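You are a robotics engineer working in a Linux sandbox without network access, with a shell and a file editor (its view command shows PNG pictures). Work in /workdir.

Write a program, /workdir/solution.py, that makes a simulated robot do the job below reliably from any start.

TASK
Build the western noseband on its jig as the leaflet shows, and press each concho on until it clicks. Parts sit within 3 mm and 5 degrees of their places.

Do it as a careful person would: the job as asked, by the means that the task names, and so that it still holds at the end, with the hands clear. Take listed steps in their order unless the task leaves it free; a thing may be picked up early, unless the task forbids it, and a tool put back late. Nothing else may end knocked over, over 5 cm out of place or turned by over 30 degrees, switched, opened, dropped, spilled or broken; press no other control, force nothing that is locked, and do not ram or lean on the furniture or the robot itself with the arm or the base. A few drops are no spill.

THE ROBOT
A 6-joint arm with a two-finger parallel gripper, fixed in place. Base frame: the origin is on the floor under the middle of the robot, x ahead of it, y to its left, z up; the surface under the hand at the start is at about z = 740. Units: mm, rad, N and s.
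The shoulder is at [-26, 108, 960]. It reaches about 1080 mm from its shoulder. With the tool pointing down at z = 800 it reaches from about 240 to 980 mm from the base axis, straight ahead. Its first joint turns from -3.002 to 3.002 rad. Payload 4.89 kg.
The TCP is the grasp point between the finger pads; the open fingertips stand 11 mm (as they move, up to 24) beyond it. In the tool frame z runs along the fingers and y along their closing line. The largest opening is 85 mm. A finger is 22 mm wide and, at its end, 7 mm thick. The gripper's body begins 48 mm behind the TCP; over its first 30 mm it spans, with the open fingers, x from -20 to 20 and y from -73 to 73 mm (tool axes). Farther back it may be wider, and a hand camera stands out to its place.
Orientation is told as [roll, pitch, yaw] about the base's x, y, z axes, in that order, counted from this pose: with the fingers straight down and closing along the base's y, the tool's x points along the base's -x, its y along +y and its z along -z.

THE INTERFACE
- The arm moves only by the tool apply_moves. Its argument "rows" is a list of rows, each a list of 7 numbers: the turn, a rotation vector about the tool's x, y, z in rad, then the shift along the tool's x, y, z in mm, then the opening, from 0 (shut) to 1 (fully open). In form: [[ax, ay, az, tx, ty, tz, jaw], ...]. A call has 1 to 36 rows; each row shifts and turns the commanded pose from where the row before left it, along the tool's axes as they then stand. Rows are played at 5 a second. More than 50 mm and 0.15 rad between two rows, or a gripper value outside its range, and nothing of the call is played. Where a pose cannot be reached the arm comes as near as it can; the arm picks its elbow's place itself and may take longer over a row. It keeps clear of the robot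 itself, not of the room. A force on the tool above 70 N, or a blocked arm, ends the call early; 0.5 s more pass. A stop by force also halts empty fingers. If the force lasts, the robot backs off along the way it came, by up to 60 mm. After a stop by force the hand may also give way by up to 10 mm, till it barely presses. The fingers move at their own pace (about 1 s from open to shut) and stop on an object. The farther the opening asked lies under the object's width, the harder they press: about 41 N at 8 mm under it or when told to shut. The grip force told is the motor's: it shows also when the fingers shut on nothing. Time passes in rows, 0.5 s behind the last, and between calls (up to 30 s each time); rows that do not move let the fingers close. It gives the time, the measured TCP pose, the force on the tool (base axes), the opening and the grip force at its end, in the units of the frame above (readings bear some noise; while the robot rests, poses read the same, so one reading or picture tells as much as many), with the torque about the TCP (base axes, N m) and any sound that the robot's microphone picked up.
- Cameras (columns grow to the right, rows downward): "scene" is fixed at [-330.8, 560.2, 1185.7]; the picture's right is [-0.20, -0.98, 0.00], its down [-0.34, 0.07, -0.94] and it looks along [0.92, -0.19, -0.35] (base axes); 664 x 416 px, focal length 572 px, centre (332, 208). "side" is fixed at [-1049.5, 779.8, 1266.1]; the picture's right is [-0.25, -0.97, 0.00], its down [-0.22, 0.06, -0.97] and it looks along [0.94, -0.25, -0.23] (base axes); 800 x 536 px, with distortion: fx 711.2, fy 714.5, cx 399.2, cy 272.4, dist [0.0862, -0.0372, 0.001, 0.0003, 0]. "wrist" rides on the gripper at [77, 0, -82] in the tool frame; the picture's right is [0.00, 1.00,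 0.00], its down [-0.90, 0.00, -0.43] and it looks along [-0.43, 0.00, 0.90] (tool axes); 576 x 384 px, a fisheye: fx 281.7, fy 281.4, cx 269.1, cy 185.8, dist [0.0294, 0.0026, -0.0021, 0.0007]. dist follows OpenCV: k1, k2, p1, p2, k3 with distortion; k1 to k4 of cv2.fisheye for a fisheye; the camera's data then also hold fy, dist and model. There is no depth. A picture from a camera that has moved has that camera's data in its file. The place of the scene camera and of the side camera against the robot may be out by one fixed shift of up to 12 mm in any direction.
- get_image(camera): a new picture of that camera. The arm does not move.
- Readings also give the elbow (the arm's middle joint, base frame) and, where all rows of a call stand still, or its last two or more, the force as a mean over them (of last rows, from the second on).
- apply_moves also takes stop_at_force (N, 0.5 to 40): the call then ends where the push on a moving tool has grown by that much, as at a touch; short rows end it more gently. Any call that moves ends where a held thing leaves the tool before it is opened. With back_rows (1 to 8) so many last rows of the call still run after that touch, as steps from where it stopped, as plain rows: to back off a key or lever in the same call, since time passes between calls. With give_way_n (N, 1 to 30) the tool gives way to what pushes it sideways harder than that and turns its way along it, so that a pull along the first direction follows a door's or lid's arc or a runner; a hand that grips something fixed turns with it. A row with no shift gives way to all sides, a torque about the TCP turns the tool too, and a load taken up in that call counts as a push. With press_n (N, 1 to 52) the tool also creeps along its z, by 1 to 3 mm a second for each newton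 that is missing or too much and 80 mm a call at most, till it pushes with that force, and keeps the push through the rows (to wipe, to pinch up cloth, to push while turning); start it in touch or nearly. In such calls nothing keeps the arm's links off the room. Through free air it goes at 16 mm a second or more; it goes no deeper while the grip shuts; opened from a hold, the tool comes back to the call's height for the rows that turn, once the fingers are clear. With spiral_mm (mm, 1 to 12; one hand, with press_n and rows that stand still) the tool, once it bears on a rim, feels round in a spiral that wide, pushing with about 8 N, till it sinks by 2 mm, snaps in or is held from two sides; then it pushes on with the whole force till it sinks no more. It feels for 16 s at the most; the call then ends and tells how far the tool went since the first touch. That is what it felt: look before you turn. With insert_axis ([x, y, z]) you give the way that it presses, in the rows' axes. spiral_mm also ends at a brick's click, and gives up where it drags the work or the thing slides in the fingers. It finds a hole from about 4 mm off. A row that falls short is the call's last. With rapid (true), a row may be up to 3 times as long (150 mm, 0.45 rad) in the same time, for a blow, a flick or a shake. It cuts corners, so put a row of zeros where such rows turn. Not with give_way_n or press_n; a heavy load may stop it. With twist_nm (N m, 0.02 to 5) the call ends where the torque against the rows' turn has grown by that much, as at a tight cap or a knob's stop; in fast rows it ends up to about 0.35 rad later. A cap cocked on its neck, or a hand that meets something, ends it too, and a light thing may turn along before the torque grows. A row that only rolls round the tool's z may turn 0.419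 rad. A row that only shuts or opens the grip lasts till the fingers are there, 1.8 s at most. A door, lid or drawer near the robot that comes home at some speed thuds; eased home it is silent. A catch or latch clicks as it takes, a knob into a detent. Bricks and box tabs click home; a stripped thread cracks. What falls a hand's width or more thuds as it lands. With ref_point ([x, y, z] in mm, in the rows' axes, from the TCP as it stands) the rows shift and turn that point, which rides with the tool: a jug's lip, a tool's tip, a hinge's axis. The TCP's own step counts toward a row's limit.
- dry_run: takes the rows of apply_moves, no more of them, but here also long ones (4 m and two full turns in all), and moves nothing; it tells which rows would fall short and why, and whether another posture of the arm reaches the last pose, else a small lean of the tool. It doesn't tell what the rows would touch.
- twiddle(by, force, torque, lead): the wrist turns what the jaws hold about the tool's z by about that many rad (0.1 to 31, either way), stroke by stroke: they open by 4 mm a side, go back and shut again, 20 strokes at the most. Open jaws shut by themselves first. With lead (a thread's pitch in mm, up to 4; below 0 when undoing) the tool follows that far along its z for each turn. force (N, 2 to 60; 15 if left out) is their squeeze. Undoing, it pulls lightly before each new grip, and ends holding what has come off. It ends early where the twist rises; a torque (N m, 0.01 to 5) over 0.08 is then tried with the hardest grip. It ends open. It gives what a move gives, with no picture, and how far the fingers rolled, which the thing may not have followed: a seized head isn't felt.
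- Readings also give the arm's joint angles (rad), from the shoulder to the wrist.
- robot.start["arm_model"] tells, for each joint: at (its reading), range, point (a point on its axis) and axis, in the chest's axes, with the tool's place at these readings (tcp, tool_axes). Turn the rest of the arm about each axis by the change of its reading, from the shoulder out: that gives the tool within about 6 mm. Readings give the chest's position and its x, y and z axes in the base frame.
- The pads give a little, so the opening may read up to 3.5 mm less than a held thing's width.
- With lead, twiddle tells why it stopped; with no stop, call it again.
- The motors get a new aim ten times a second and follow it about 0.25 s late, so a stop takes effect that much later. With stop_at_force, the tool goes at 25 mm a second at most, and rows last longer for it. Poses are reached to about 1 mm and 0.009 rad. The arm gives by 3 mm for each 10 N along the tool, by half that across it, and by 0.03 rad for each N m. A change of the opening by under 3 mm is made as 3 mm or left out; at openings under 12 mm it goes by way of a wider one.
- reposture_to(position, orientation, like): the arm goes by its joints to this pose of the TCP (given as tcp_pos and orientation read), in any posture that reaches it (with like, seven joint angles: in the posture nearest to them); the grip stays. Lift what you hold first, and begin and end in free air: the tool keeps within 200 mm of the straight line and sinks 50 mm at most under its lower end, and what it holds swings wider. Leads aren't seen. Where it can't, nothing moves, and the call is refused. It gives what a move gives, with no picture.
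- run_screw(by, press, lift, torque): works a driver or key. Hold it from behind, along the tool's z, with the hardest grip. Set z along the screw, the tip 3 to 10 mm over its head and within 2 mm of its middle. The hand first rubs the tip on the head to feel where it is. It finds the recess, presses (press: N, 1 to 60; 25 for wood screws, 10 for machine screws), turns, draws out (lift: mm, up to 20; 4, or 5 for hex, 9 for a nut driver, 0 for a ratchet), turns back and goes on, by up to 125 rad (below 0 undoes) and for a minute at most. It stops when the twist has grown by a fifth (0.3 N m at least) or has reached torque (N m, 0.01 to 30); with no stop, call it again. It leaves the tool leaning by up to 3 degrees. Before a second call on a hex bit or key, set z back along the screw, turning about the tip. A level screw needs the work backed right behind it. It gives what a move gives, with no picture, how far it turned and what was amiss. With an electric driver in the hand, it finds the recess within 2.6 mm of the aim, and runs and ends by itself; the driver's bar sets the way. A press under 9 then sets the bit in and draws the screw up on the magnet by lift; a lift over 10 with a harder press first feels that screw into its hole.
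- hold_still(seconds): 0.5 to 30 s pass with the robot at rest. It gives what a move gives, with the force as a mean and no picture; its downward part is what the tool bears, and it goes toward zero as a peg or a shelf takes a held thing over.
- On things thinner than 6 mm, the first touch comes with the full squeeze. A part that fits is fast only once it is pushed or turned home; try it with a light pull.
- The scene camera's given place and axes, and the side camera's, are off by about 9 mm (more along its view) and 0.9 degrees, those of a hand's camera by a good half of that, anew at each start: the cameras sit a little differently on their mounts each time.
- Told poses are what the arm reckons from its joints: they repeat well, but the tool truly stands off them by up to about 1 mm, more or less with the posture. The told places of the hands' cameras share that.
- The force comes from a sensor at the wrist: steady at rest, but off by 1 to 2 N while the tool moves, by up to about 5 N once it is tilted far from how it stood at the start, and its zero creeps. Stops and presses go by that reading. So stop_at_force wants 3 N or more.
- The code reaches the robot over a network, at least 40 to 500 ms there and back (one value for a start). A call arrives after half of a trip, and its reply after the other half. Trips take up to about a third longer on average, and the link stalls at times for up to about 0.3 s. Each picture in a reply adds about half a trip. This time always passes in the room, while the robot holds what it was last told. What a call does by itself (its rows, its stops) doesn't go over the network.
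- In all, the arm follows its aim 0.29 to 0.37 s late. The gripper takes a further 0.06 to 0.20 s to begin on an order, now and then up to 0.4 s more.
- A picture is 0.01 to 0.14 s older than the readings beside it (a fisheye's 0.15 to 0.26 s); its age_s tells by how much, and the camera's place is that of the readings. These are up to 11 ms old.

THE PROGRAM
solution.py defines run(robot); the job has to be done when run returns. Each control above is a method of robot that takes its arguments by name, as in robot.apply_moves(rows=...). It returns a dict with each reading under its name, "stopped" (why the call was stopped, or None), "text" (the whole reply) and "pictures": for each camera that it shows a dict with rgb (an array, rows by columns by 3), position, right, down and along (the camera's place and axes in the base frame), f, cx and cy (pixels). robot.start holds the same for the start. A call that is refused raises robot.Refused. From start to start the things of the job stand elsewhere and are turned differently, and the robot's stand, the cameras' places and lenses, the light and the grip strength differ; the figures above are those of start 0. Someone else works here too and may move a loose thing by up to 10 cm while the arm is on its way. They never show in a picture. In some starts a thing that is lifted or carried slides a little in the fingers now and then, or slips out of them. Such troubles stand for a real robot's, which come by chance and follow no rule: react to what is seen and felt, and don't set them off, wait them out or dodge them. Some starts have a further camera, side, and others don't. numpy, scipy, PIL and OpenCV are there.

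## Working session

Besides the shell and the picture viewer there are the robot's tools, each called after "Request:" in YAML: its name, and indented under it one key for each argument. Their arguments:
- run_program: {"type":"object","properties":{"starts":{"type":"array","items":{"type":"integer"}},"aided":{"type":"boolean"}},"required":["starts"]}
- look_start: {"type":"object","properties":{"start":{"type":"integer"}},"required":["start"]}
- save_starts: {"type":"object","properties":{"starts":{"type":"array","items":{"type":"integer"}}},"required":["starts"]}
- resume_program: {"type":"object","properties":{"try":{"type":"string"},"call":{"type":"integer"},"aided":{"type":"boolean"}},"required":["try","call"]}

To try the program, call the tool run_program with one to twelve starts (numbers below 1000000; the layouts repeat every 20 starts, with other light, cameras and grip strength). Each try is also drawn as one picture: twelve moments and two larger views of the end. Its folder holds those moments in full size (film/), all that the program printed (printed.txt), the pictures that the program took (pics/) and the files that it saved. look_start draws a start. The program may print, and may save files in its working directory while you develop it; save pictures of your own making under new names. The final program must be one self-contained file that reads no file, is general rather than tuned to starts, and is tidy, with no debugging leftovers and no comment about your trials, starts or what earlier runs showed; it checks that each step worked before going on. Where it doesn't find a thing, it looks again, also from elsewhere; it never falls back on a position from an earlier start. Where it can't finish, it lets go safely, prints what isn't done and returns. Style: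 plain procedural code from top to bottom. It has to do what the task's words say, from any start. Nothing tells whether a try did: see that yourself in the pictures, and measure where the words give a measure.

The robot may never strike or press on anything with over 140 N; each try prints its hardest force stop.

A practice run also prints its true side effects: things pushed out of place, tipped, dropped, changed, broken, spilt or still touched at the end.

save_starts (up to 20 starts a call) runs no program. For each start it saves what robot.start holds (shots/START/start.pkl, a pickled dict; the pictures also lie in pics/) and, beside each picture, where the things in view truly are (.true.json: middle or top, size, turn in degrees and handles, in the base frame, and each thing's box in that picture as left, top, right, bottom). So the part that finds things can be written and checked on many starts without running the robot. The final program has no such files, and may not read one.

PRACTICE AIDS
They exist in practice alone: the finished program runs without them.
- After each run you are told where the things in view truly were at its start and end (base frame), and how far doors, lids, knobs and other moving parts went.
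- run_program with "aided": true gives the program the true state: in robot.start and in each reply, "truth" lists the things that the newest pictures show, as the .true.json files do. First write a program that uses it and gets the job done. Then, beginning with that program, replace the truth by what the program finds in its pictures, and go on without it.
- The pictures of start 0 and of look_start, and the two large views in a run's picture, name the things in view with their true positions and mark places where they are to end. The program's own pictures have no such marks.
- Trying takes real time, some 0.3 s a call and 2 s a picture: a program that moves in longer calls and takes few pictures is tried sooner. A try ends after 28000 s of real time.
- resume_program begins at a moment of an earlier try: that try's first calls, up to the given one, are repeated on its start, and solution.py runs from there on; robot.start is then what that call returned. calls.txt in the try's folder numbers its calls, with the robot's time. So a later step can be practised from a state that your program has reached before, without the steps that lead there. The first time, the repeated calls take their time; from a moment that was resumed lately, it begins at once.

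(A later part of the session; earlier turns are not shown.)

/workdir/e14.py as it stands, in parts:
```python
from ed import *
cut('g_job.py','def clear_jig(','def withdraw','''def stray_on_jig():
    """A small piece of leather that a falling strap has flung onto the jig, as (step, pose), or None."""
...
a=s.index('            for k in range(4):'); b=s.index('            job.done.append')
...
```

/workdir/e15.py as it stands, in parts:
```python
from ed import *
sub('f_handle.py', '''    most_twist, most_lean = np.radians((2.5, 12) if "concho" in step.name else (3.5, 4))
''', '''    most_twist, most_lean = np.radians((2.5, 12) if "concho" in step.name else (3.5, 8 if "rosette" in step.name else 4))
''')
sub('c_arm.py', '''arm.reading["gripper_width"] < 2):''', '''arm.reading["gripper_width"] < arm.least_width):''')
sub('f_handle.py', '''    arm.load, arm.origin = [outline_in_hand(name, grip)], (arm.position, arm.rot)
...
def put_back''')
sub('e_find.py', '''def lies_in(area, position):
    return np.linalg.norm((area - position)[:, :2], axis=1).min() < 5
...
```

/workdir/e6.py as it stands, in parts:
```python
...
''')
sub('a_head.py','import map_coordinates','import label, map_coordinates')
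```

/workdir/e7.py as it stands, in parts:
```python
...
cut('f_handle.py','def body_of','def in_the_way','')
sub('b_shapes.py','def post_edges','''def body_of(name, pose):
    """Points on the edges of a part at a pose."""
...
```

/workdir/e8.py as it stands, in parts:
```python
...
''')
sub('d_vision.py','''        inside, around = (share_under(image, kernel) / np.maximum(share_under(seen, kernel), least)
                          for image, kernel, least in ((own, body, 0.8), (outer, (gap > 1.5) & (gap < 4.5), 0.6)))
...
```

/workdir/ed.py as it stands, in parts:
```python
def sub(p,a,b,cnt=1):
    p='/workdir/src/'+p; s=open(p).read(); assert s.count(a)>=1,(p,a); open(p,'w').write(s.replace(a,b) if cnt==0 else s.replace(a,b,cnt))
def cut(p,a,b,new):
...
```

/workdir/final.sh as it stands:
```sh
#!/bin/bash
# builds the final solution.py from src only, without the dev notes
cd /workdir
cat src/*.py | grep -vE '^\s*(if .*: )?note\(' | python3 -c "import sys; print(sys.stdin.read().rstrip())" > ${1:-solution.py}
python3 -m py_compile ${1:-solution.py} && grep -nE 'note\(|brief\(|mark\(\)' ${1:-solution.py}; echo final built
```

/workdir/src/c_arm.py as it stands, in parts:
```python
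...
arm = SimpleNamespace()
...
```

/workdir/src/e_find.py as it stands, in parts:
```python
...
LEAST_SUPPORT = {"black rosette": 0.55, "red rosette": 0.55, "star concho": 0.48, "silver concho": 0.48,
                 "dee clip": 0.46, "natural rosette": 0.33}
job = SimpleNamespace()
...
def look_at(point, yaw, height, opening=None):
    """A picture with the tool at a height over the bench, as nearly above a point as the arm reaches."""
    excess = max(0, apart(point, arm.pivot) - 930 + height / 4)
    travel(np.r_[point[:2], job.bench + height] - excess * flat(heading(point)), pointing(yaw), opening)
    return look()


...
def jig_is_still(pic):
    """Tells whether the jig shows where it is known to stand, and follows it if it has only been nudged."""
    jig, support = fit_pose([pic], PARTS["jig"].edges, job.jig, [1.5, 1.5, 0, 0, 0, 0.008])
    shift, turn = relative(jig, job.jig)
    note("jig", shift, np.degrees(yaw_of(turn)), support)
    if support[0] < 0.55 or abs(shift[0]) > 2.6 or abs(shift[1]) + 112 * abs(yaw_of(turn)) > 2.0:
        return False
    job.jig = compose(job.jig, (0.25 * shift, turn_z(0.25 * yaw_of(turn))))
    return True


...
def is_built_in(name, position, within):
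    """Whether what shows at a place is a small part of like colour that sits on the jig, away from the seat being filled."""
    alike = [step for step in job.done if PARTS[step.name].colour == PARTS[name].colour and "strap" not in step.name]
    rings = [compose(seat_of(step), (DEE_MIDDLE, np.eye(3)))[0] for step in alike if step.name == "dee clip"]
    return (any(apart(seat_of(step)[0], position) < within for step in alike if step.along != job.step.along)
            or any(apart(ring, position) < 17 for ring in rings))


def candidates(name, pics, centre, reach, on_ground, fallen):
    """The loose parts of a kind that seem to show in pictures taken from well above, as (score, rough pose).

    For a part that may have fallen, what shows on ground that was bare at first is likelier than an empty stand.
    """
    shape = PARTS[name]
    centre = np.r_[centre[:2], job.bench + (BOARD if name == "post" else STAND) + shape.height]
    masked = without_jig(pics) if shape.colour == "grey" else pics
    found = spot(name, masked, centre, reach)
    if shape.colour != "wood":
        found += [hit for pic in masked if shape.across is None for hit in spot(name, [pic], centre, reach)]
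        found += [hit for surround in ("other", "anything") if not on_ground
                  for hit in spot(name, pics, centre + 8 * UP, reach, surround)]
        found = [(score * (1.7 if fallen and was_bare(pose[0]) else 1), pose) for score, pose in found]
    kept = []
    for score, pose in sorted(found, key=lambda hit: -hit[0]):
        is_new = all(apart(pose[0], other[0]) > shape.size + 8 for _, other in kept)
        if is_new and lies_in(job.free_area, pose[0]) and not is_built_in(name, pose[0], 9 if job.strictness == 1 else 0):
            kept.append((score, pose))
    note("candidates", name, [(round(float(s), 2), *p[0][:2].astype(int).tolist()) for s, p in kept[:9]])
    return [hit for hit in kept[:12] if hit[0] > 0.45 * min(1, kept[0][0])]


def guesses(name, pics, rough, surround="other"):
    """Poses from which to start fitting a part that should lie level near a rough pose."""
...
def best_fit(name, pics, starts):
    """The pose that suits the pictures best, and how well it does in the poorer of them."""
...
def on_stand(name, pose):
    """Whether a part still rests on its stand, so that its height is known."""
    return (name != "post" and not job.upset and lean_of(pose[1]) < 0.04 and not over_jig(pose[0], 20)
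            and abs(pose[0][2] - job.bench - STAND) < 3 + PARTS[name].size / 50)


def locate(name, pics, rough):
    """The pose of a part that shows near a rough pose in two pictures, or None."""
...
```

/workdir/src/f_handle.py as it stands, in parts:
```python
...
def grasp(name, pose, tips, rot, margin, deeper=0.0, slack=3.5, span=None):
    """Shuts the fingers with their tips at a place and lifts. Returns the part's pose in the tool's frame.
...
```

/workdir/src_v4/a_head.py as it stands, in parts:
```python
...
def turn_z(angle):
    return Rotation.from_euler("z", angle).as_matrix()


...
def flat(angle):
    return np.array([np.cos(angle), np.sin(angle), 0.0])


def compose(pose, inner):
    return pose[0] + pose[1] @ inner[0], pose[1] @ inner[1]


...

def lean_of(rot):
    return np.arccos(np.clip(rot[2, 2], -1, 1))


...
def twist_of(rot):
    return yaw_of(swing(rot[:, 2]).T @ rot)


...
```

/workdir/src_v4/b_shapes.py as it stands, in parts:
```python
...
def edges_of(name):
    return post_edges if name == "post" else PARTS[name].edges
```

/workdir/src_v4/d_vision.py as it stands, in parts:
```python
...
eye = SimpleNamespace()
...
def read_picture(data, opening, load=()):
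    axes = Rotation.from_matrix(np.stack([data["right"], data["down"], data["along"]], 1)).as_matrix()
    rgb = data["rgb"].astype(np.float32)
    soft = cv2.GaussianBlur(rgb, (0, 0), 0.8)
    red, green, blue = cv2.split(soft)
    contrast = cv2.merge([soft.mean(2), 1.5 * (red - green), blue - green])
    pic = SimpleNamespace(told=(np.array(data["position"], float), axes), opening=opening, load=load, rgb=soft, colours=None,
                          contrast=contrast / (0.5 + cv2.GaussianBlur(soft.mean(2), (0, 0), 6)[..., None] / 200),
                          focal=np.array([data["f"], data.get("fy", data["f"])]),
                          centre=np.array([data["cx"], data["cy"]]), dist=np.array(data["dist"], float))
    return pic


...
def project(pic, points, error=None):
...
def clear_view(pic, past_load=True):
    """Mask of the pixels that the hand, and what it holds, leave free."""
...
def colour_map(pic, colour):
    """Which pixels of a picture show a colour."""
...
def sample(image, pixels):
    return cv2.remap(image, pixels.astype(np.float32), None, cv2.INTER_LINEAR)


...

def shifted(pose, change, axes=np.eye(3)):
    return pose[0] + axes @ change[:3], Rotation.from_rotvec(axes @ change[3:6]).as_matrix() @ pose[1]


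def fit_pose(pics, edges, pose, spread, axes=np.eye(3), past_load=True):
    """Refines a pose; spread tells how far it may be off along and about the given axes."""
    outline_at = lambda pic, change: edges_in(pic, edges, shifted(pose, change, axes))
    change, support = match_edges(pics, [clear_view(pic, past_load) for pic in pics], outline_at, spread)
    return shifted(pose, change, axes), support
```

```bash
cd /workdir && for s in 180 183 181; do grep -n -B7 -A12 "MISHAP" runs/048_start$s/notes.txt | sed 's/np.float64//g; s/array//g; s/  */ /g' | cut -c1-200; echo ======; done
```

```text
241-[510] examine silver concho (([676.22, 344.06, 773.3 ]), (21.0), (0.0)) 0.66 1.00
242-[510] seated? [0.65 0.27 0.83] -0.16 0.00
243-[510] ---- Step(name='brass concho', along=-112, height=12)
244-[510] candidates brass concho [(0.86, 725, 152), (0.84, 782, 16), (0.67, 373, 394), (0.54, 298, 448), (0.51, 284, 599), (0.5, 416, 430), (0.48, 432, 464), (0.48, 427, 416), (0.45, 284, 461)]
245-[514] examine brass concho (([730.45, 150.2 , 755.93]), (0.0), (0.0)) 0.66 0.75
246-[521] gripped brass concho [729.89 150.93 783.23] o[0.0, -0.002, 0.223] F[-0.3, 0.7, 0.6] w19.6/34.9 [729.49 150.53 783.37] None
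247-[525] jig [-2.69 1.11 0. ] -0.02 [0.87]
248:[525] MISHAP the jig was moved
249-[529] ! [729.53 151.07 783.15] o[0.002, -0.004, 0.22] F[0.5, 0.1, 1.3] w19.6/35.3 ["stopped in row 9: the force on the tool changed by as much as was asked; the commanded pose now lies on the row'
250-[529] felt 9.78 [0.5, 0.1, 1.3]
251-[539] jig again [619.8 321.7 760.47] 21.31 [0.68 0.72]
252-[543] candidates brass concho [(1.45, 785, 21), (0.88, 729, 150)]
253-[547] examine brass concho (([788.91, 13.91, 756.44]), (0.0), (0.0)) 0.66 0.75
254-[552] gripped brass concho [788.83 13.96 780.61] o[0.002, -0.004, 0.018] F[-0.2, 0.4, 0.7] w19.6/35.1 [788.91 13.91 781.85] None
255-[557] jig [-2.01 1.34 0. ] -0.16 [0.88]
256-[557] in hand 0 [ 0.1 -0.01 -0.27] [-0. -0.07 -0. ] [0.65 0.72 0.71]
257-[562] ! [514.43 281.6 798.02] o[0.004, -0.007, 0.367] F[0.6, 0.7, 2.5] w19.6/35.2 ["stopped in row 4: the force on the tool changed by as much as was asked; the commanded pose now lies on the row'
258-[562] felt 6.66 [0.6, 0.7, 2.5]
259-[562] down [ 0.28 0.58 -1.66]
260-[568] examine brass concho (([514.38, 281.41, 774.41]), (21.3), (0.0)) 0.62 0.72
======
138-[333] down [ 0.13 -0.04 -2.65]
139-[339] examine dee clip (([716.26, 451.36, 766.15]), (65.2), (0.0)) 0.65 0.90
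140-[339] seated? [-0.45 -0.35 0.73] 0.71 0.00
141-[339] ---- Step(name='dee clip', along=112, height=6)
142-[343] examine dee clip (([355.65, 626.43, 758.1 ]), (-45.7), (0.0)) 0.61 0.66
143-[348] gripped dee clip [357.16 625.27 777.87] o[0.0, -0.002, 2.344] F[-0.1, 0.0, 0.4] w21.6/26.0 [357.37 625.4 778.35] None
144-[352] jig [2.99 1.21 0. ] 0.07 [0.91]
145:[352] MISHAP the jig was moved
146-[356] ! [356.74 624.45 777.88] o[0.002, 0.0, 2.346] F[-0.1, 0.3, 0.9] w21.6/33.0 ["stopped in row 10: the force on the tool changed by as much as was asked; the commanded pose now lies on the row'
147-[356] felt 9.53 [-0.1, 0.3, 0.9]
148-[366] jig again [667.49 351.06 759.42] -115.69 [0.8 0.64]
149-[370] candidates dee clip [(0.93, 355, 626), (0.62, 467, 728), (0.44, 235, 524), (0.43, 396, 594), (0.36, 199, 559), (0.36, 381, 691), (0.33, 525, 645), (0.3, 431, 547)]
150-[374] examine dee clip (([355.34, 625.82, 757.81]), (-45.8), (0.0)) 0.66 0.67
151-[378] gripped dee clip [356.49 624.55 777.24] o[0.0, -0.002, 2.346] F[-0.3, -0.1, 0.7] w21.6/27.0 [356.74 624.38 779.25] None
152-[382] jig [0.15 1.27 0. ] 0.19 [0.83]
153-[382] in hand 0 [ 0.24 -0.19 -0.12] [-0.03 -0.03 -1.13] [0.69 0.7 0.71]
154-[385] ! [618.27 249. 789.46] o[0.0, 0.0, 1.11] F[-0.1, -0.4, 1.1] w21.6/33.5 ["stopped in row 5: the force on the tool changed by as much as was asked; the commanded pose now lies on the row's lin
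155-[385] felt 9.74 [-0.1, -0.4, 1.1]
156-[386] ! [618.27 249. 789.46] o[0.0, 0.0, 1.11] F[-0.2, -0.2, 0.9] w21.6/33.2 ["stopped in row 3: the force on the tool changed by as much as was asked; the commanded pose now lies on the row's lin
157-[386] felt 9.74 [-0.2, -0.2, 0.9]
======
85-[172] felt 9.93 [-0.2, -0.2, -0.3]
86-[172] down [ 3.25 -0.14 -4.93]
87-[177] ! [652.43 526.7 793.79] o[0.0, 0.002, 0.726] F[0.4, -0.1, 0.8] w4.8/39.2 ["stopped in row 3: the force on the tool changed by as much as was asked; the commanded pose now lies on the row's li
88-[177] felt 10.96 [0.4, -0.1, 0.8]
89-[178] ! [652.53 526.7 793.79] o[0.0, 0.002, 0.726] F[0.5, 0.1, 0.9] w4.8/39.0 ["stopped in row 3: the force on the tool changed by as much as was asked; the commanded pose now lies on the row's lin
90-[178] felt 10.96 [0.5, 0.1, 0.9]
91-[178] down [-3.81 0.28 -5.96]
92:[178] MISHAP the part does not go onto its seat
93-[181] ! [333.43 615.9 782.69] o[0.0, -0.002, 1.154] F[-0.3, -0.3, 1.3] w4.8/39.1 ["stopped in row 8: the force on the tool changed by as much as was asked; the commanded pose now lies on the row's 
94-[181] felt 12.11 [-0.3, -0.3, 1.3]
95-[191] jig again [603.77 562.95 758.68] -44.93 [0.9 0.89]
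96-[195] candidates post [(0.73, 378, 615), (0.72, 331, 611)]
97-[199] examine post (([331.23, 610.9 , 747.88]), (0.0), (0.0)) 0.68 1.00
98-[203] gripped post [333.37 615.21 780.1 ] o[-0.007, -0.004, 1.15] F[0.0, -0.2, 0.0] w4.8/39.4 [333.26 615.47 779.78] None
99-[208] jig [-0.14 0.41 0. ] 0.03 [0.96]
100-[208] in hand 0 [-0.02 0.07 -0.04] [0.02 0.08 0. ] [0.57 0.59 0.67]
101-[213] ! [649.75 524.23 788.07] o[-0.009, -0.008, 0.73] F[0.3, 0.0, 0.9] w4.8/39.0 ["stopped in row 4: the force on the tool changed by as much as was asked; the commanded pose now lies on the row'
102-[213] felt 5.21 [0.3, 0.0, 0.9]
103-[213] down [-0.19 0.29 -0.21]
104-[219] examine post (([646.01, 520.91, 756.34]), (-44.9), (0.0)) 0.59 0.99
======
```

```bash
cd /workdir && python3 steps.py 048; ls runs/048_start180 runs/048_start180/film; cat show.py
```

```text
== 048_start180
510 brass concho 72 : z16 g !moved J z16 g z34 z33
== 048_start181
121 post 98 : z9 g !seat J z8 g z16
== 048_start182
56 post 48 : z10L111 g UP z10 g z17
== 048_start183
82 post 52 : z8L111 g UP z-1 g z17
339 dee clip 59 : z18 g !moved J z18 g z26
== 048_start184
32 post 47 : z8L110 g UP z9 g z17
121 post 50 : z9L110 g UP z9 g z18
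== 048_start185
32 post 51 : z6L45 g UP z0 g z17
== 048_start186
77 post 49 : z7L110 g UP z-0 g z17
== 048_start187
54 post 50 : z8L111 g UP z1 g z18
154 post 48 : z9L110 g UP z1 g z18
== 048_start188
77 post 50 : z9L110 g UP z10 g z18
== 048_start189
runs/048_start180:
calls.txt
film
film.png
log.pkl
notes.txt
pics
printed.txt
solution.py
states.pkl

runs/048_start180/film:
00_0s.png
01_38s.png
02_87s.png
03_124s.png
04_177s.png
05_252s.png
06_354s.png
07_491s.png
08_677s.png
09_798s.png
10_933s.png
11_1088s.png
# show.py run ids... [h=half] [z=zoom] [c=cols]
from off import *
o=dict(a.split('=') for a in sys.argv[2:] if '=' in a); P=load(sys.argv[1])
ids=[P.ids[int(a)] if a[0]=='-' else min(P.ids,key=lambda i:abs(i-int(a))) for a in sys.argv[2:] if '=' not in a]
mont([overlay(P[i],half=float(o.get('h',0)),zoom=float(o.get('z',.7))) for i in ids],int(o.get('c',min(3,len(ids)))),'/workdir/v/a.png')
```

```bash
cd /workdir && sed 's/np.float64//g; s/array//g; s/  */ /g' runs/048_start181/notes.txt | grep -v "force on the tool changed" | sed -n 1,75p | cut -c1-200
```

```text
[30] calibration 0.29 [ 0.75 4.63 -0.81] [0.92 0.9 0.84 0.74 0.87 0.79 0.9 ]
[32] jig [0.11 1.05 0. ] -0.09 [0.85]
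[32] front 14.76
[32] ---- Step(name='post', along=-112, height=-3)
[32] candidates post [(0.91, 704, 326), (0.87, 746, 185), (0.87, 205, 689), (0.75, 244, 786), (0.75, 330, 610), (0.73, 310, 693), (0.73, 378, 616), (0.28, 725, 322)]
[36] examine post (([199.9 , 690.72, 738.67]), (0.0), (0.0)) 0.62 1.00
[42] gripped post [201.2 696.06 772.83] o[0.003, 0.0, 1.368] F[0.2, -0.3, 1.2] w4.8/39.1 [200.89 695.62 773.08] None
[47] jig [ 0.15 -0.07 0. ] -0.03 [0.94]
[47] in hand 0 [ 0.07 0.09 -0.04] [0.02 0.15 0. ] [0.57 0.59 0.67]
[50] felt 5.02 [0.0, -0.4, 0.9]
[50] down [-0.06 -0.23 -0.02]
[56] examine post (([524.1 , 641.56, 755.75]), (-45.1), (0.0)) 0.59 1.00
[56] seated? [ 0.07 -0.11 0.07] 0.00 0.00
[56] ---- Step(name='post', along=-60, height=-3)
[60] examine post (([244.27, 785.59, 747.48]), (0.0), (0.0)) 0.59 1.00
[65] gripped post [245.81 790.37 779.24] o[0.0, -0.002, 1.342] F[-0.1, 0.0, 0.3] w4.8/38.9 [245.41 790.45 779.37] None
[69] jig [-0.18 0.22 0. ] -0.03 [0.93]
[69] in hand 2 [-1.53 0. -0.11] [-0.01 -8.5 0. ] [0.46 0.55 0.68]
[74] felt 6.53 [0.4, -0.1, 1.2]
[74] down [ 0.72 -0.43 -1.44]
[80] examine post (([560.43, 603.77, 757.6 ]), (-45.1), (7.7)) 0.66 0.91
[80] seated? [ 0.53 -1.12 1.92] 0.00 7.67
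[86] gripped post [567.13 610.69 788.73] o[0.009, 0.129, 0.881] F[0.1, 0.0, -0.1] w4.8/39.0 [566.54 610.65 788.54] None
[90] jig [-0.09 0.31 0. ] -0.02 [0.94]
[90] in hand 0 [0.44 0.02 0.14] [-0.01 -0.16 0. ] [0.61 0.65 0.67]
[95] felt 5.62 [0.0, -0.2, 0.9]
[95] down [-0.74 0.08 -0.62]
[101] examine post (([560.86, 605.21, 756.38]), (0.0), (0.0)) 0.62 1.00
[101] seated? [-0.17 0.13 0.7 ] 0.00 0.00
[101] ---- Step(name='post', along=0, height=-3)
[105] examine post (([309.82, 692.82, 748.23]), (0.0), (0.0)) 0.65 1.00
[109] gripped post [311.63 697.27 780.05] o[0.0, -0.002, 1.228] F[0.0, -0.2, 0.3] w4.8/39.0 [311.51 697.53 780.12] None
[113] jig [-0.26 0.51 0. ] -0.01 [0.96]
[113] in hand 0 [0.08 0.05 0.01] [0.01 0.01 0. ] [0.61 0.6 0.7 ]
[115] felt 5.45 [0.3, -0.1, 1.0]
[115] down [-0.25 0.2 -0.45]
[121] examine post (([603.12, 562.68, 756.23]), (-45.1), (0.0)) 0.59 0.99
[121] seated? [-0.15 -0.07 0.54] 0.00 0.00
[121] ---- Step(name='post', along=60, height=-3)
[125] examine post (([330.89, 610.58, 748.69]), (0.0), (0.0)) 0.66 1.00
[130] gripped post [332.74 614.61 780.68] o[0.002, 0.0, 1.155] F[-0.4, -0.1, 0.6] w4.8/38.6 [332.91 615.15 780.58] None
[135] jig [-0.21 0.45 0. ] -0.00 [0.96]
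[135] in hand 0 [0.78 0.01 0.19] [-0. -0.23 -0. ] [0.66 0.68 0.72]
[138] felt 10.39 [-1.2, -1.0, 0.6]
[139] felt 9.49 [-3.5, -2.4, 0.3]
[139] down [ 0.49 -0.17 -4.49]
[142] jig [-0.2 0.14 0. ] 0.04 [0.92]
[142] in hand 0 [ 0.78 -0.01 0.2 ] [-0. -0.24 -0. ] [0.64 0.65 0.72]
[146] felt 10.10 [-1.0, -0.8, 0.5]
[147] felt 9.20 [-1.0, -0.8, -0.3]
[147] down [ 0.59 -0.07 -4.2 ]
[150] felt 7.69 [0.3, 0.1, 1.5]
[151] felt 7.69 [-0.1, -0.2, 0.9]
[151] down [ 1.45 0.15 -2.69]
[156] felt 10.20 [-0.4, -0.5, 0.1]
[157] felt 10.00 [-1.2, -0.8, 0.2]
[157] down [-0.66 0.28 -5. ]
[160] jig [0.02 0.82 0. ] 0.20 [0.93]
[160] in hand 0 [0.72 0.01 0.19] [-0. -0.25 -0. ] [0.7 0.74 0.79]
[162] felt 10.14 [0.1, -0.5, 0.6]
[163] felt 9.94 [0.4, -1.0, 0.9]
[163] down [-0.38 0.78 -4.95]
[168] felt 7.65 [0.3, 0.5, 0.7]
[169] felt 7.65 [0.3, 0.2, 0.8]
[169] down [ 0.29 -0.89 -2.65]
[171] felt 10.23 [-0.1, -0.3, 0.6]
[172] felt 9.93 [-0.2, -0.2, -0.3]
[172] down [ 3.25 -0.14 -4.93]
[177] felt 10.96 [0.4, -0.1, 0.8]
[178] felt 10.96 [0.5, 0.1, 0.9]
[178] down [-3.81 0.28 -5.96]
[178] MISHAP the part does not go onto its seat
[181] felt 12.11 [-0.3, -0.3, 1.3]
[191] jig again [603.77 562.95 758.68] -44.93 [0.9 0.89]
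[195] candidates post [(0.73, 378, 615), (0.72, 331, 611)]
```

```bash
cd /workdir && for s in 180 183; do echo == $s; sed 's/np.float64//g; s/array//g; s/  */ /g' runs/048_start$s/notes.txt | grep -E "\] jig|----|calib" | sed 's/Step(name=//; s/, height=.*//' | cut -c1-100 | paste -sd' ' | sed 's/\[[0-9]*\] ----/\n/g'; done
```

```text
== 180
[30] calibration 0.19 [-0.73 3.75 -0.74] [0.89 0.87 0.93 0.85 0.89 0.9 0.89] [32] jig [-0.74 -0.2 0. ] -0.08 [0.94] 
 'post', along=-112 [44] jig [-2.55 0.79 0. ] 0.02 [0.9] 
 'post', along=-60 [65] jig [0.47 0.38 0. ] 0.07 [0.92] 
 'post', along=0 [88] jig [ 0.14 -0.4 0. ] 0.05 [0.94] 
 'post', along=60 [111] jig [-0.06 -0.75 0. ] 0.04 [0.92] 
 'post', along=112 [135] jig [ 0.22 -1.04 0. ] 0.05 [0.88] 
 'black strap', along=0 [154] jig [0.47 0.14 0. ] -0.07 [0.89] [169] jig [0. 0.17 0. ] 0.01 [0.78] 
 'tan strap', along=0 [199] jig [0. 0.05 0. ] -0.06 [0.86] 
 'diamond', along=0 [222] jig [0.66 0.31 0. ] -0.10 [0.85] 
 'black rosette', along=-60 [244] jig [0.24 0.46 0. ] 0.07 [0.88] 
 'black rosette', along=60 [269] jig [-0.53 -0.38 0. ] 0.04 [0.92] 
 'dee clip', along=-112 [293] jig [0.12 0.55 0. ] -0.20 [0.87] 
 'dee clip', along=112 [316] jig [ 0. -1.01 0. ] 0.02 [0.94] [333] jig [0.17 0.06 0. ] 0.03 [0.8] 
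 'natural rosette', along=0 [346] jig [0.08 0.19 0. ] -0.04 [0.9] 
 'red rosette', along=-60 [367] jig [0.43 0.72 0. ] 0.05 [0.82] 
 'red rosette', along=60 [391] jig [-0.17 -0.61 0. ] 0.07 [0.86] [408] jig [ 0.19 -0.06 0. ] -0.02 [0.81] 
 'star concho', along=0 [423] jig [0.49 0.27 0. ] -0.10 [0.89] 
 'silver concho', along=-60 [456] jig [0.06 0.57 0. ] 0.08 [0.87] 
 'silver concho', along=60 [489] jig [-0.32 -0.84 0. ] 0.06 [0.92] 
 'brass concho', along=-112 [525] jig [-2.69 1.11 0. ] -0.02 [0.87] [539] jig again [619.8 321.7 760.47] 21.31 [0.68 0.72] [557] jig [-2.01 1.34 0. ] -0.16 [0.88] [582] jig [ 0.51 -0.05 0. ] -0.12 [0.79] 
 'brass concho', along=112 [602] jig [-0. -0.96 0. ] -0.08 [0.91]
== 183
[30] calibration 0.28 [ 8.54 -5.69 1.37] [0.92 0.82 0.9 0.86 0.94 0.94 0.9 ] [32] jig [-0.64 -0.22 0. ] -0.04 [0.96] 
 'post', along=-112 [46] jig [ 0.53 -1.3 0. ] -0.23 [0.91] 
 'post', along=-60 [71] jig [ 0.11 -0.51 0. ] -0.14 [0.89] 
 'post', along=0 [123] jig [-0.84 0.37 0. ] -0.12 [0.86] 
 'post', along=60 [147] jig [0.36 0.94 0. ] 0.20 [0.83] 
 'post', along=112 [169] jig [0.15 1.06 0. ] 0.10 [0.91] 
 'black strap', along=0 [185] jig [-0.26 -0.18 0. ] 0.08 [0.93] [200] jig [0.02 0.05 0. ] 0.04 [0.81] 
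 'tan strap', along=0 [230] jig [-0.18 0.04 0. ] -0.04 [0.92] 
 'diamond', along=0 [256] jig [-0.05 0.14 0. ] -0.01 [0.85] 
 'black rosette', along=-60 [281] jig [ 0.37 -0.63 0. ] -0.13 [0.86] 
 'black rosette', along=60 [302] jig [-0.14 0.67 0. ] 0.06 [0.89] 
 'dee clip', along=-112 [328] jig [ 0.37 -0.95 0. ] 0.00 [0.88] 
 'dee clip', along=112 [352] jig [2.99 1.21 0. ] 0.07 [0.91] [366] jig again [667.49 351.06 759.42] -115.69 [0.8 0.64] [382] jig [0.15 1.27 0. ] 0.19 [0.83] [398] jig [-0.19 0.23 0. ] 0.15 [0.87] 
 'natural rosette', along=0 [410] jig [-0.3 0.2 0. ] 0.20 [0.78] 
 'red rosette', along=-60 [431] jig [-0.23 -0.37 0. ] 0.14 [0.77] 
 'red rosette', along=60 [454] jig [-0.01 0.37 0. ] 0.05 [0.86] [471] jig [0.02 0.13 0. ] 0.01 [0.89] 
 'star concho', along=0 [485] jig [-0.16 0.07 0. ] -0.07 [0.85] 
 'silver concho', along=-60 [514] jig [ 0.34 -0.64 0. ] -0.22 [0.92] 
 'silver concho', along=60 [547] jig [1.38 0.85 0. ] -0.06 [0.91] 
 'brass concho', along=-112 [577] jig [ 0.23 -0.99 0. ] 0.03 [0.77] 
 'brass concho', along=112 [606] jig [2.56 1.21 0. ] 0.07 [0.86]
```

```bash
cd /workdir && cat > e16.py <<'EOF'
from ed import *
sub('e_find.py', '''abs(shift[0]) > 2.6 or''', '''abs(shift[0]) > 3.6 or''')
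sub('e_find.py', '''(0.25 * shift, turn_z''', '''(0.25 * np.clip(shift, -1.2, 1.2), turn_z''')
sub('d_vision.py', '''    pic = SimpleNamespace(told=(np.array(data["position"], float), axes), opening=opening, load=load, rgb=soft, colours=None,
                          contrast=contrast / (0.5 + cv2.GaussianBlur(soft.mean(2), (0, 0), 6)[..., None] / 200),
                          focal=np.array([data["f"], data.get("fy", data["f"])]),
                          centre=np.array([data["cx"], data["cy"]]), dist=np.array(data["dist"], float))
    return pic
''', '''    contrast /= 0.5 + cv2.GaussianBlur(soft.mean(2), (0, 0), 6)[..., None] / 200
    return SimpleNamespace(told=(np.array(data["position"], float), axes), opening=opening, load=load,
                           rgb=soft, contrast=contrast, colours=None,
                           focal=np.array([data["f"], data.get("fy", data["f"])]),
                           centre=np.array([data["cx"], data["cy"]]), dist=np.array(data["dist"], float))
''')
EOF
python3 e16.py && ./final.sh v/final_try.py && awk 'length > 120 {print FILENAME": "FNR": "length}' v/final_try.py | wc -l; awk 'length > 120 {print FNR": "length": "$0}' v/final_try.py; python3 -m pyflakes v/final_try.py 2>&1 | head; wc v/final_try.py; grep -c "jig was moved" runs/04[6-8]*/printed.txt | grep -v ":0"
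```

```text
final built
22
79: 124:     return Rotation.from_rotvec(axis / (np.linalg.norm(axis) + 1e-12) * np.arccos(np.clip(direction[2], -1, 1))).as_matrix()
341: 126:     arm.position, arm.rot = arm.position + share * shift, Rotation.from_rotvec(share * turn.as_rotvec()).as_matrix() @ arm.rot
581: 121:     points = np.vstack([np.c_[shape.outline * scale, np.full(len(shape.outline), shape.height)] for scale in (0.5, 0.8)])
660: 124:     return free @ state, np.array([weights[best][owner == k].sum() / max(30, (owner == k).sum()) for k in range(len(pics))])
712: 122:     """Finds how the hand camera really sits by looking at the jig from several sides. Returns the jig's pose, or None."""
764: 121:     """Marks where the hand may come low (away from the bench's ends and the leaflet), its middle and the bare ground."""
804: 128:         colours = {colour: np.where(top, colour == "ground", colour_map(pic, colour)) for colour in ("ground", "grey", "white")}
856: 125:     """Whether what shows at a place is a small part of like colour that sits on the jig, away from the seat being filled."""
880: 122:         if is_new and lies_in(job.free_area, pose[0]) and not is_built_in(name, pose[0], 9 if job.strictness == 1 else 0):
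907: 129:                 pose, support = fit_pose(pics, edges_of(name), (position, rot @ turn_z(twist)), [2, 2, 2, lean, lean, turn], rot)
922: 124:         pose, support = best_fit(name, pics, guesses(name, pics, pose, "anything") + guesses(name, pics, rough, "anything"))
928: 129:         rots = [turn_z(twist_of(pose[1])) @ Rotation.from_rotvec(lean * flat(axis) / [1, max(1, shape.size / 45), 1]).as_matrix()
935: 122:     """A poorer sight will do where only a fallen part can lie, most of all for a concho whose faces mirror the ground."""
954: 122:     if support < strictness * LEAST_SUPPORT.get(name, 0.42) or colour < 0.4 * strictness or is_built_in(name, pose[0], 5):
978: 125:     return locate(name, [look_at(rough[0] - 35 * (name == "post") * flat(yaw), yaw, height, opening) for yaw in yaws], rough)
1038: 135:     under_hand = [sample(room(bench | wood), cells + far / 4 * np.dstack([np.cos(back), np.sin(back)])) for far in (60, 100, 140, 180)]
1150: 124:     return grasp(step.name, pose, tips, rot, 7, deeper=0 if on_stand(step.name, pose) else 7 if "strap" in step.name else 2)
1228: 121:     """How much of the time the pictures show something other than bare ground at some points on the bench or a board."""
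1230: 127:     bare, shown = np.array([[sample(image, project(pic, points)[None]) for image in (colour_map(pic, colour), clear_view(pic))]
1322: 121:     fits = [fit_pose([pic], edges_of(name), compose(tool, grip), spread, tool[1], past_load=False) for spread in spreads]
1383: 121:     most_twist, most_lean = np.radians((2.5, 12) if "concho" in step.name else (3.5, 8 if "rosette" in step.name else 4))
1457: 123:     """Looks over the jig. Returns the steps whose parts lie loose and uppermost but do not plainly show on their seats."""
python3.13: No module named pyflakes
 1560  9819 75787 v/final_try.py
runs/046_start177/printed.txt:1
runs/048_start180/printed.txt:1
runs/048_start183/printed.txt:1
```

```bash
cd /workdir && cat > e17.py <<'EOF'
from ed import *
sub('a_head.py', '''    return Rotation.from_rotvec(axis / (np.linalg.norm(axis) + 1e-12) * np.arccos(np.clip(direction[2], -1, 1))).as_matrix()
''', '''    angle = np.arccos(np.clip(direction[2], -1, 1))
    return Rotation.from_rotvec(angle * axis / (np.linalg.norm(axis) + 1e-12)).as_matrix()
''')
sub('c_arm.py', '''    arm.position, arm.rot = arm.position + share * shift, Rotation.from_rotvec(share * turn.as_rotvec()).as_matrix() @ arm.rot
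''', '''    arm.position, arm.rot = shifted((arm.position, arm.rot), share * np.r_[shift, turn.as_rotvec()])
''')
sub('d_vision.py', '''def shifted(pose, change, axes=np.eye(3)):
    return pose[0] + axes @ change[:3], Rotation.from_rotvec(axes @ change[3:6]).as_matrix() @ pose[1]


''', '')
sub('a_head.py', '''def lean_of(rot):''', '''def shifted(pose, change, axes=np.eye(3)):
    return pose[0] + axes @ change[:3], Rotation.from_rotvec(axes @ change[3:6]).as_matrix() @ pose[1]


def lean_of(rot):''')
sub('d_vision.py', '''    points = np.vstack([np.c_[shape.outline * scale, np.full(len(shape.outline), shape.height)] for scale in (0.5, 0.8)])
''', '''    points = np.c_[np.vstack([0.5 * shape.outline, 0.8 * shape.outline]), np.full(2 * len(shape.outline), shape.height)]
''')
sub('d_vision.py', '''    return free @ state, np.array([weights[best][owner == k].sum() / max(30, (owner == k).sum()) for k in range(len(pics))])
''', '''    found, sought = np.bincount(owner, weights[best], len(pics)), np.bincount(owner, minlength=len(pics))
    return free @ state, found / np.maximum(sought, 30)
''')
sub('e_find.py', '''"""Finds how the hand camera really sits by looking at the jig from several sides. Returns the jig's pose, or None."""''',
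 '''"""Finds how the hand camera really sits from several views of the jig. Returns the jig's pose, or None."""''')
sub('e_find.py', '''"""Marks where the hand may come low (away from the bench's ends and the leaflet), its middle and the bare ground."""''',
 '''"""Marks where the hand may come low, clear of the leaflet; the bench's inner part; and the bare ground."""''')
sub('e_find.py', '''        colours = {colour: np.where(top, colour == "ground", colour_map(pic, colour)) for colour in ("ground", "grey", "white")}
''', '''        colours = {colour: np.where(top, colour == "ground", colour_map(pic, colour))
                   for colour in ("ground", "grey", "white")}
''')
sub('e_find.py', '''"""Whether what shows at a place is a small part of like colour that sits on the jig, away from the seat being filled."""''',
 '''"""Whether what shows at a place is a fitted part of like colour, away from the seat that is being filled."""''')
sub('e_find.py', '''    kept = []
''', '''    kept, within = [], 9 if job.strictness == 1 else 0
''')
sub('e_find.py', '''not is_built_in(name, pose[0], 9 if job.strictness == 1 else 0):''', '''not is_built_in(name, pose[0], within):''')
sub('e_find.py', '''                pose, support = fit_pose(pics, edges_of(name), (position, rot @ turn_z(twist)), [2, 2, 2, lean, lean, turn], rot)
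''', '''                start = position, rot @ turn_z(twist)
                pose, support = fit_pose(pics, edges_of(name), start, [2, 2, 2, lean, lean, turn], rot)
''')
sub('e_find.py', '''        pose, support = best_fit(name, pics, guesses(name, pics, pose, "anything") + guesses(name, pics, rough, "anything"))
''', '''        starts = guesses(name, pics, pose, "anything") + guesses(name, pics, rough, "anything")
        pose, support = best_fit(name, pics, starts)
''')
sub('e_find.py', '''        rots = [turn_z(twist_of(pose[1])) @ Rotation.from_rotvec(lean * flat(axis) / [1, max(1, shape.size / 45), 1]).as_matrix()
''', '''        stiffness = [1, max(1, shape.size / 45), 1]
        rots = [turn_z(twist_of(pose[1])) @ Rotation.from_rotvec(lean * flat(axis) / stiffness).as_matrix()
'''.replace('stiffness','damping'))
sub('e_find.py', '''"""A poorer sight will do where only a fallen part can lie, most of all for a concho whose faces mirror the ground."""''',
 '''"""A poorer sight will do where only a fallen part can lie, most of all for a concho that mirrors the ground."""''')
sub('e_find.py', '''    if support < strictness * LEAST_SUPPORT.get(name, 0.42) or colour < 0.4 * strictness or is_built_in(name, pose[0], 5):
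        return None
''', '''    if min(support / LEAST_SUPPORT.get(name, 0.42), colour / 0.4) < strictness or is_built_in(name, pose[0], 5):
        return None
''')
sub('e_find.py', '''    return locate(name, [look_at(rough[0] - 35 * (name == "post") * flat(yaw), yaw, height, opening) for yaw in yaws], rough)
''', '''    pics = [look_at(rough[0] - 35 * (name == "post") * flat(yaw), yaw, height, opening) for yaw in yaws]
    return locate(name, pics, rough)
''')
sub('e_find.py', '''    under_hand = [sample(room(bench | wood), cells + far / 4 * np.dstack([np.cos(back), np.sin(back)])) for far in (60, 100, 140, 180)]
''', '''    under_hand = [sample(room(bench | wood), cells + far / 4 * np.dstack([np.cos(back), np.sin(back)]))
                  for far in (60, 100, 140, 180)]
''')
sub('f_handle.py', '''    return grasp(step.name, pose, tips, rot, 7, deeper=0 if on_stand(step.name, pose) else 7 if "strap" in step.name else 2)
''', '''    deeper = 0 if on_stand(step.name, pose) else 7 if "strap" in step.name else 2
    return grasp(step.name, pose, tips, rot, 7, deeper)
''')
sub('f_handle.py', '''"""How much of the time the pictures show something other than bare ground at some points on the bench or a board."""''',
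 '''"""The share of some points on the bench or a board at which the pictures show something other than bare ground."""''')
sub('f_handle.py', '''    bare, shown = np.array([[sample(image, project(pic, points)[None]) for image in (colour_map(pic, colour), clear_view(pic))]
                            for pic in pics]).swapaxes(0, 1)
''', '''    bare = np.array([sample(colour_map(pic, colour), project(pic, points)[None]) for pic in pics])
    shown = np.array([sample(clear_view(pic), project(pic, points)[None]) for pic in pics])
''')
sub('f_handle.py', '''    fits = [fit_pose([pic], edges_of(name), compose(tool, grip), spread, tool[1], past_load=False) for spread in spreads]
''', '''    fits = [fit_pose([pic], edges_of(name), compose(tool, grip), spread, tool[1], past_load=False)
            for spread in spreads]
''')
sub('f_handle.py', '''    most_twist, most_lean = np.radians((2.5, 12) if "concho" in step.name else (3.5, 8 if "rosette" in step.name else 4))
''', '''    most_twist = np.radians(2.5 if "concho" in step.name else 3.5)
    most_lean = np.radians(12 if "concho" in step.name else 8 if "rosette" in step.name else 4)
''')
sub('g_job.py', '''"""Looks over the jig. Returns the steps whose parts lie loose and uppermost but do not plainly show on their seats."""''',
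 '''"""Looks over the jig. Returns the steps whose parts lie loose and uppermost but do not show on their seats."""''')
EOF
python3 e17.py && ./final.sh v/final_try.py && awk 'length > 120 {print FNR": "length": "$0}' v/final_try.py; python3 - <<'EOF'
import ast,re
s=open('/workdir/v/final_try.py').read(); t=ast.parse(s)
names=[n.name for n in t.body if isinstance(n,(ast.FunctionDef,ast.ClassDef))]
for n in t.body:
    if isinstance(n,ast.Assign):
        names+=[x.id for tg in n.targets for x in ast.walk(tg) if isinstance(x,ast.Name)]
    if isinstance(n,(ast.Import,ast.ImportFrom)): names+=[a.asname or a.name for a in n.names]
loads={x.id for x in ast.walk(t) if isinstance(x,ast.Name) and isinstance(x.ctx,ast.Load)}
print('unused top', [n for n in names if n not in loads])
for f in ast.walk(t):
    if isinstance(f,ast.FunctionDef):
        st={x.id for x in ast.walk(f) if isinstance(x,ast.Name) and isinstance(x.ctx,ast.Store)}|{a.arg for a in f.args.args}
        ld={x.id for x in ast.walk(f) if isinstance(x,ast.Name) and isinstance(x.ctx,ast.Load)}
        if st-ld-{'_'}: print(f.name, st-ld)
        sh=(st&set(names))
        if sh: print('shadow',f.name,sh)
EOF
```

```text
final built
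unused top ['run']
shadow rim {'marks'}
shadow edge_fit {'rim'}
spot_tumbled {'score'}
shadow match_edges {'place', 'pick'}
shadow is_emptied {'place'}
shadow grasp {'place'}
shadow set_aside {'place'}
shadow fit_part {'concho'}
shadow agree {'pick'}
```

```bash
cd /workdir && cat > e18.py <<'EOF'
import re
def rename(path, func, old, new):
    p='/workdir/src/'+path; s=open(p).read()
    i=s.index(f'def {func}('); m=re.search(r'\n\n\n(?=\S)', s[i:]); j=i+m.start() if m else len(s)
    body=s[i:j]; parts=re.split(r'(""".*?"""|"[^"\n]*")', body, flags=re.S)
    body=''.join(q if k%2 else re.sub(rf'(?<![\w.]){old}\b', new, q) for k,q in enumerate(parts))
    open(p,'w').write(s[:i]+body+s[j:])
rename('b_shapes.py','rim','marks','stations')
rename('d_vision.py','edge_fit','rims','patterns'); rename('d_vision.py','edge_fit','rim','pattern')
rename('d_vision.py','match_edges','place','offset'); rename('d_vision.py','match_edges','places','offsets'); rename('d_vision.py','match_edges','pick','choice')
rename('e_find.py','is_emptied','place','origin')
rename('f_handle.py','grasp','place','goal'); rename('f_handle.py','set_aside','place','goal')
rename('g_job.py','fit_part','concho','is_concho')
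EOF
python3 e18.py && diff -r src_v4 src | grep -E "^>" | grep -E "goal|offset|choice|pattern|stations|origin|is_concho" | cut -c1-140; ./final.sh v/final_try.py && awk 'length > 120 {print FNR": "length": "$0}' v/final_try.py; ./build.sh xfull.py
```

```text
>     stations = np.linspace(0, length[-1], max(16, int(length[-1] / step)), endpoint=False) + step / 2
>     tangent = at(stations + 0.3) - at(stations - 0.3)
>     return np.stack([at(stations), tangent, 0 * tangent + face * UP, wall * np.cross(tangent, UP)], 1)
>     patterns = [grain(cv2.GaussianBlur(body / 255, (0, 0), 0.7)[..., None]) for body in bodies]
>         for score, body, pattern in zip(scores, bodies, patterns):
>             fit = fftconvolve(edge, pattern[::-1, ::-1].conj() / abs(pattern).sum(), "same").real
>         slopes, offsets, strengths, owner = [], [], [], []
>             offset, strength = edge_candidates(pic, pixels[shown], normals[shown], span)
>             offsets.append(offset), strengths.append(strength), owner.append(np.full(len(offset), k))
>         slopes, offsets, strengths, owner = map(np.concatenate, (slopes, offsets, strengths, owner))
>             misses = offsets - (trials @ slopes.T)[..., None]
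>             choice = weights.argmax(-1)[..., None]
>             return np.take_along_axis(weights, choice, -1)[..., 0], np.take_along_axis(misses, choice, -1)[..., 0]
>     return any(apart(position, origin) < 18 for origin in job.emptied)
>     goal = tips - finger_reach(width) * rot[:, 2]
>     above = goal - (18.5 + slack) * rot[:, 2]
>     short = feel_down(goal - deeper * UP, 5, 4, deeper + slack)
>         settle(goal - deeper * UP, 0.6, 2)
>     note("gripped", name, brief(), goal, short)
>     goal = job.spot - rot @ grip[0] * [1, 1, 0] - (arm.load[0] @ rot[2]).min() * UP
>     move(goal + 25 * UP, rot, step=10, rest=1)
>     feel_down(goal - 15 * UP, 3, 4, 21)
>     note("stand", measured()[0] - goal, arm.reading["force"])
>     is_concho, on_loose_posts, misfits = "concho" in step.name, step.name == "black strap", 0
>             if is_concho and arm.clicked and apart(near, seat[0]) < 3:
>             if seated and is_concho:
final built
built
```

Request:
run_program:
  starts: [190]

```text
start 190: the program ran to its end; ended at 1258 s after 589 calls; force stops 0; side effects: none; picture: runs/049_start190/film.png
truly, at the start (base frame, mm): noseband jig middle [607.0, 366.0, 750.0], turned -132.0 degrees; rivet post middle [270.0, 569.0, 759.0], turned -167.0 degrees; rivet post middle [348.0, 406.0, 752.0], turned 164.0 degrees; rivet post middle [361.0, 530.0, 759.0], turned 13.0 degrees; rivet post middle [411.0, 446.0, 759.0], turned 61.0 degrees; rivet post middle [316.0, 438.0, 750.0], turned 85.0 degrees; black backing strap middle [483.0, 660.0, 760.0], turned -45.0 degrees; tan stitched strap middle [883.0, 239.0, 760.0], turned -43.0 degrees; turquoise diamond middle [824.0, 176.0, 759.0], turned -43.0 degrees; black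 rosette middle [357.0, 664.0, 759.0], turned -45.0 degrees; black rosette middle [753.0, 243.0, 759.0], turned -43.0 degrees; red rosette middle [422.0, 599.0, 759.0], turned -45.0 degrees; red rosette middle [896.0, 109.0, 759.0], turned -43.0 degrees; natural rosette middle [487.0, 534.0, 759.0], turned -45.0 degrees; dee clip middle [330.0, 580.0, 761.0], turned -45.0 degrees; dee clip middle [408.0, 503.0, 761.0], turned -45.0 degrees
truly, at the end (base frame, mm): noseband jig middle [607.0, 366.0, 750.0], turned -132.0 degrees; rivet post middle [684.0, 448.0, 767.0], turned 159.0 degrees; rivet post middle [568.0, 322.0, 767.0], turned 60.0 degrees; rivet post middle [649.0, 410.0, 767.0], turned -10.0 degrees; rivet post middle [533.0, 283.0, 767.0], turned 37.0 degrees; rivet post middle [608.0, 366.0, 767.0], turned 59.0 degrees; black backing strap middle [608.0, 365.0, 762.0], turned -132.0 degrees; tan stitched strap middle [608.0, 366.0, 765.0], turned -132.0 degrees; turquoise diamond middle [608.0, 365.0, 768.0], turned -133.0 degrees; black rosette middle [568.0, 321.0, 768.0], turned -51.0 degrees; black rosette middle [649.0, 410.0, 768.0], turned -13.0 degrees; red rosette middle [648.0, 410.0, 771.0], turned -52.0 degrees; red rosette middle [567.0, 322.0, 771.0], turned 9.0 degrees; natural rosette middle [608.0, 366.0, 771.0], turned -33.0 degrees; dee clip middle [522.0, 272.0, 770.0], turned -132.0 degrees; dee clip middle [693.0, 460.0, 770.0], turned 50.0 degrees
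The noseband is complete.
```

```bash
cd /workdir && ./final.sh v/final_049.py
```

```text
final built
```

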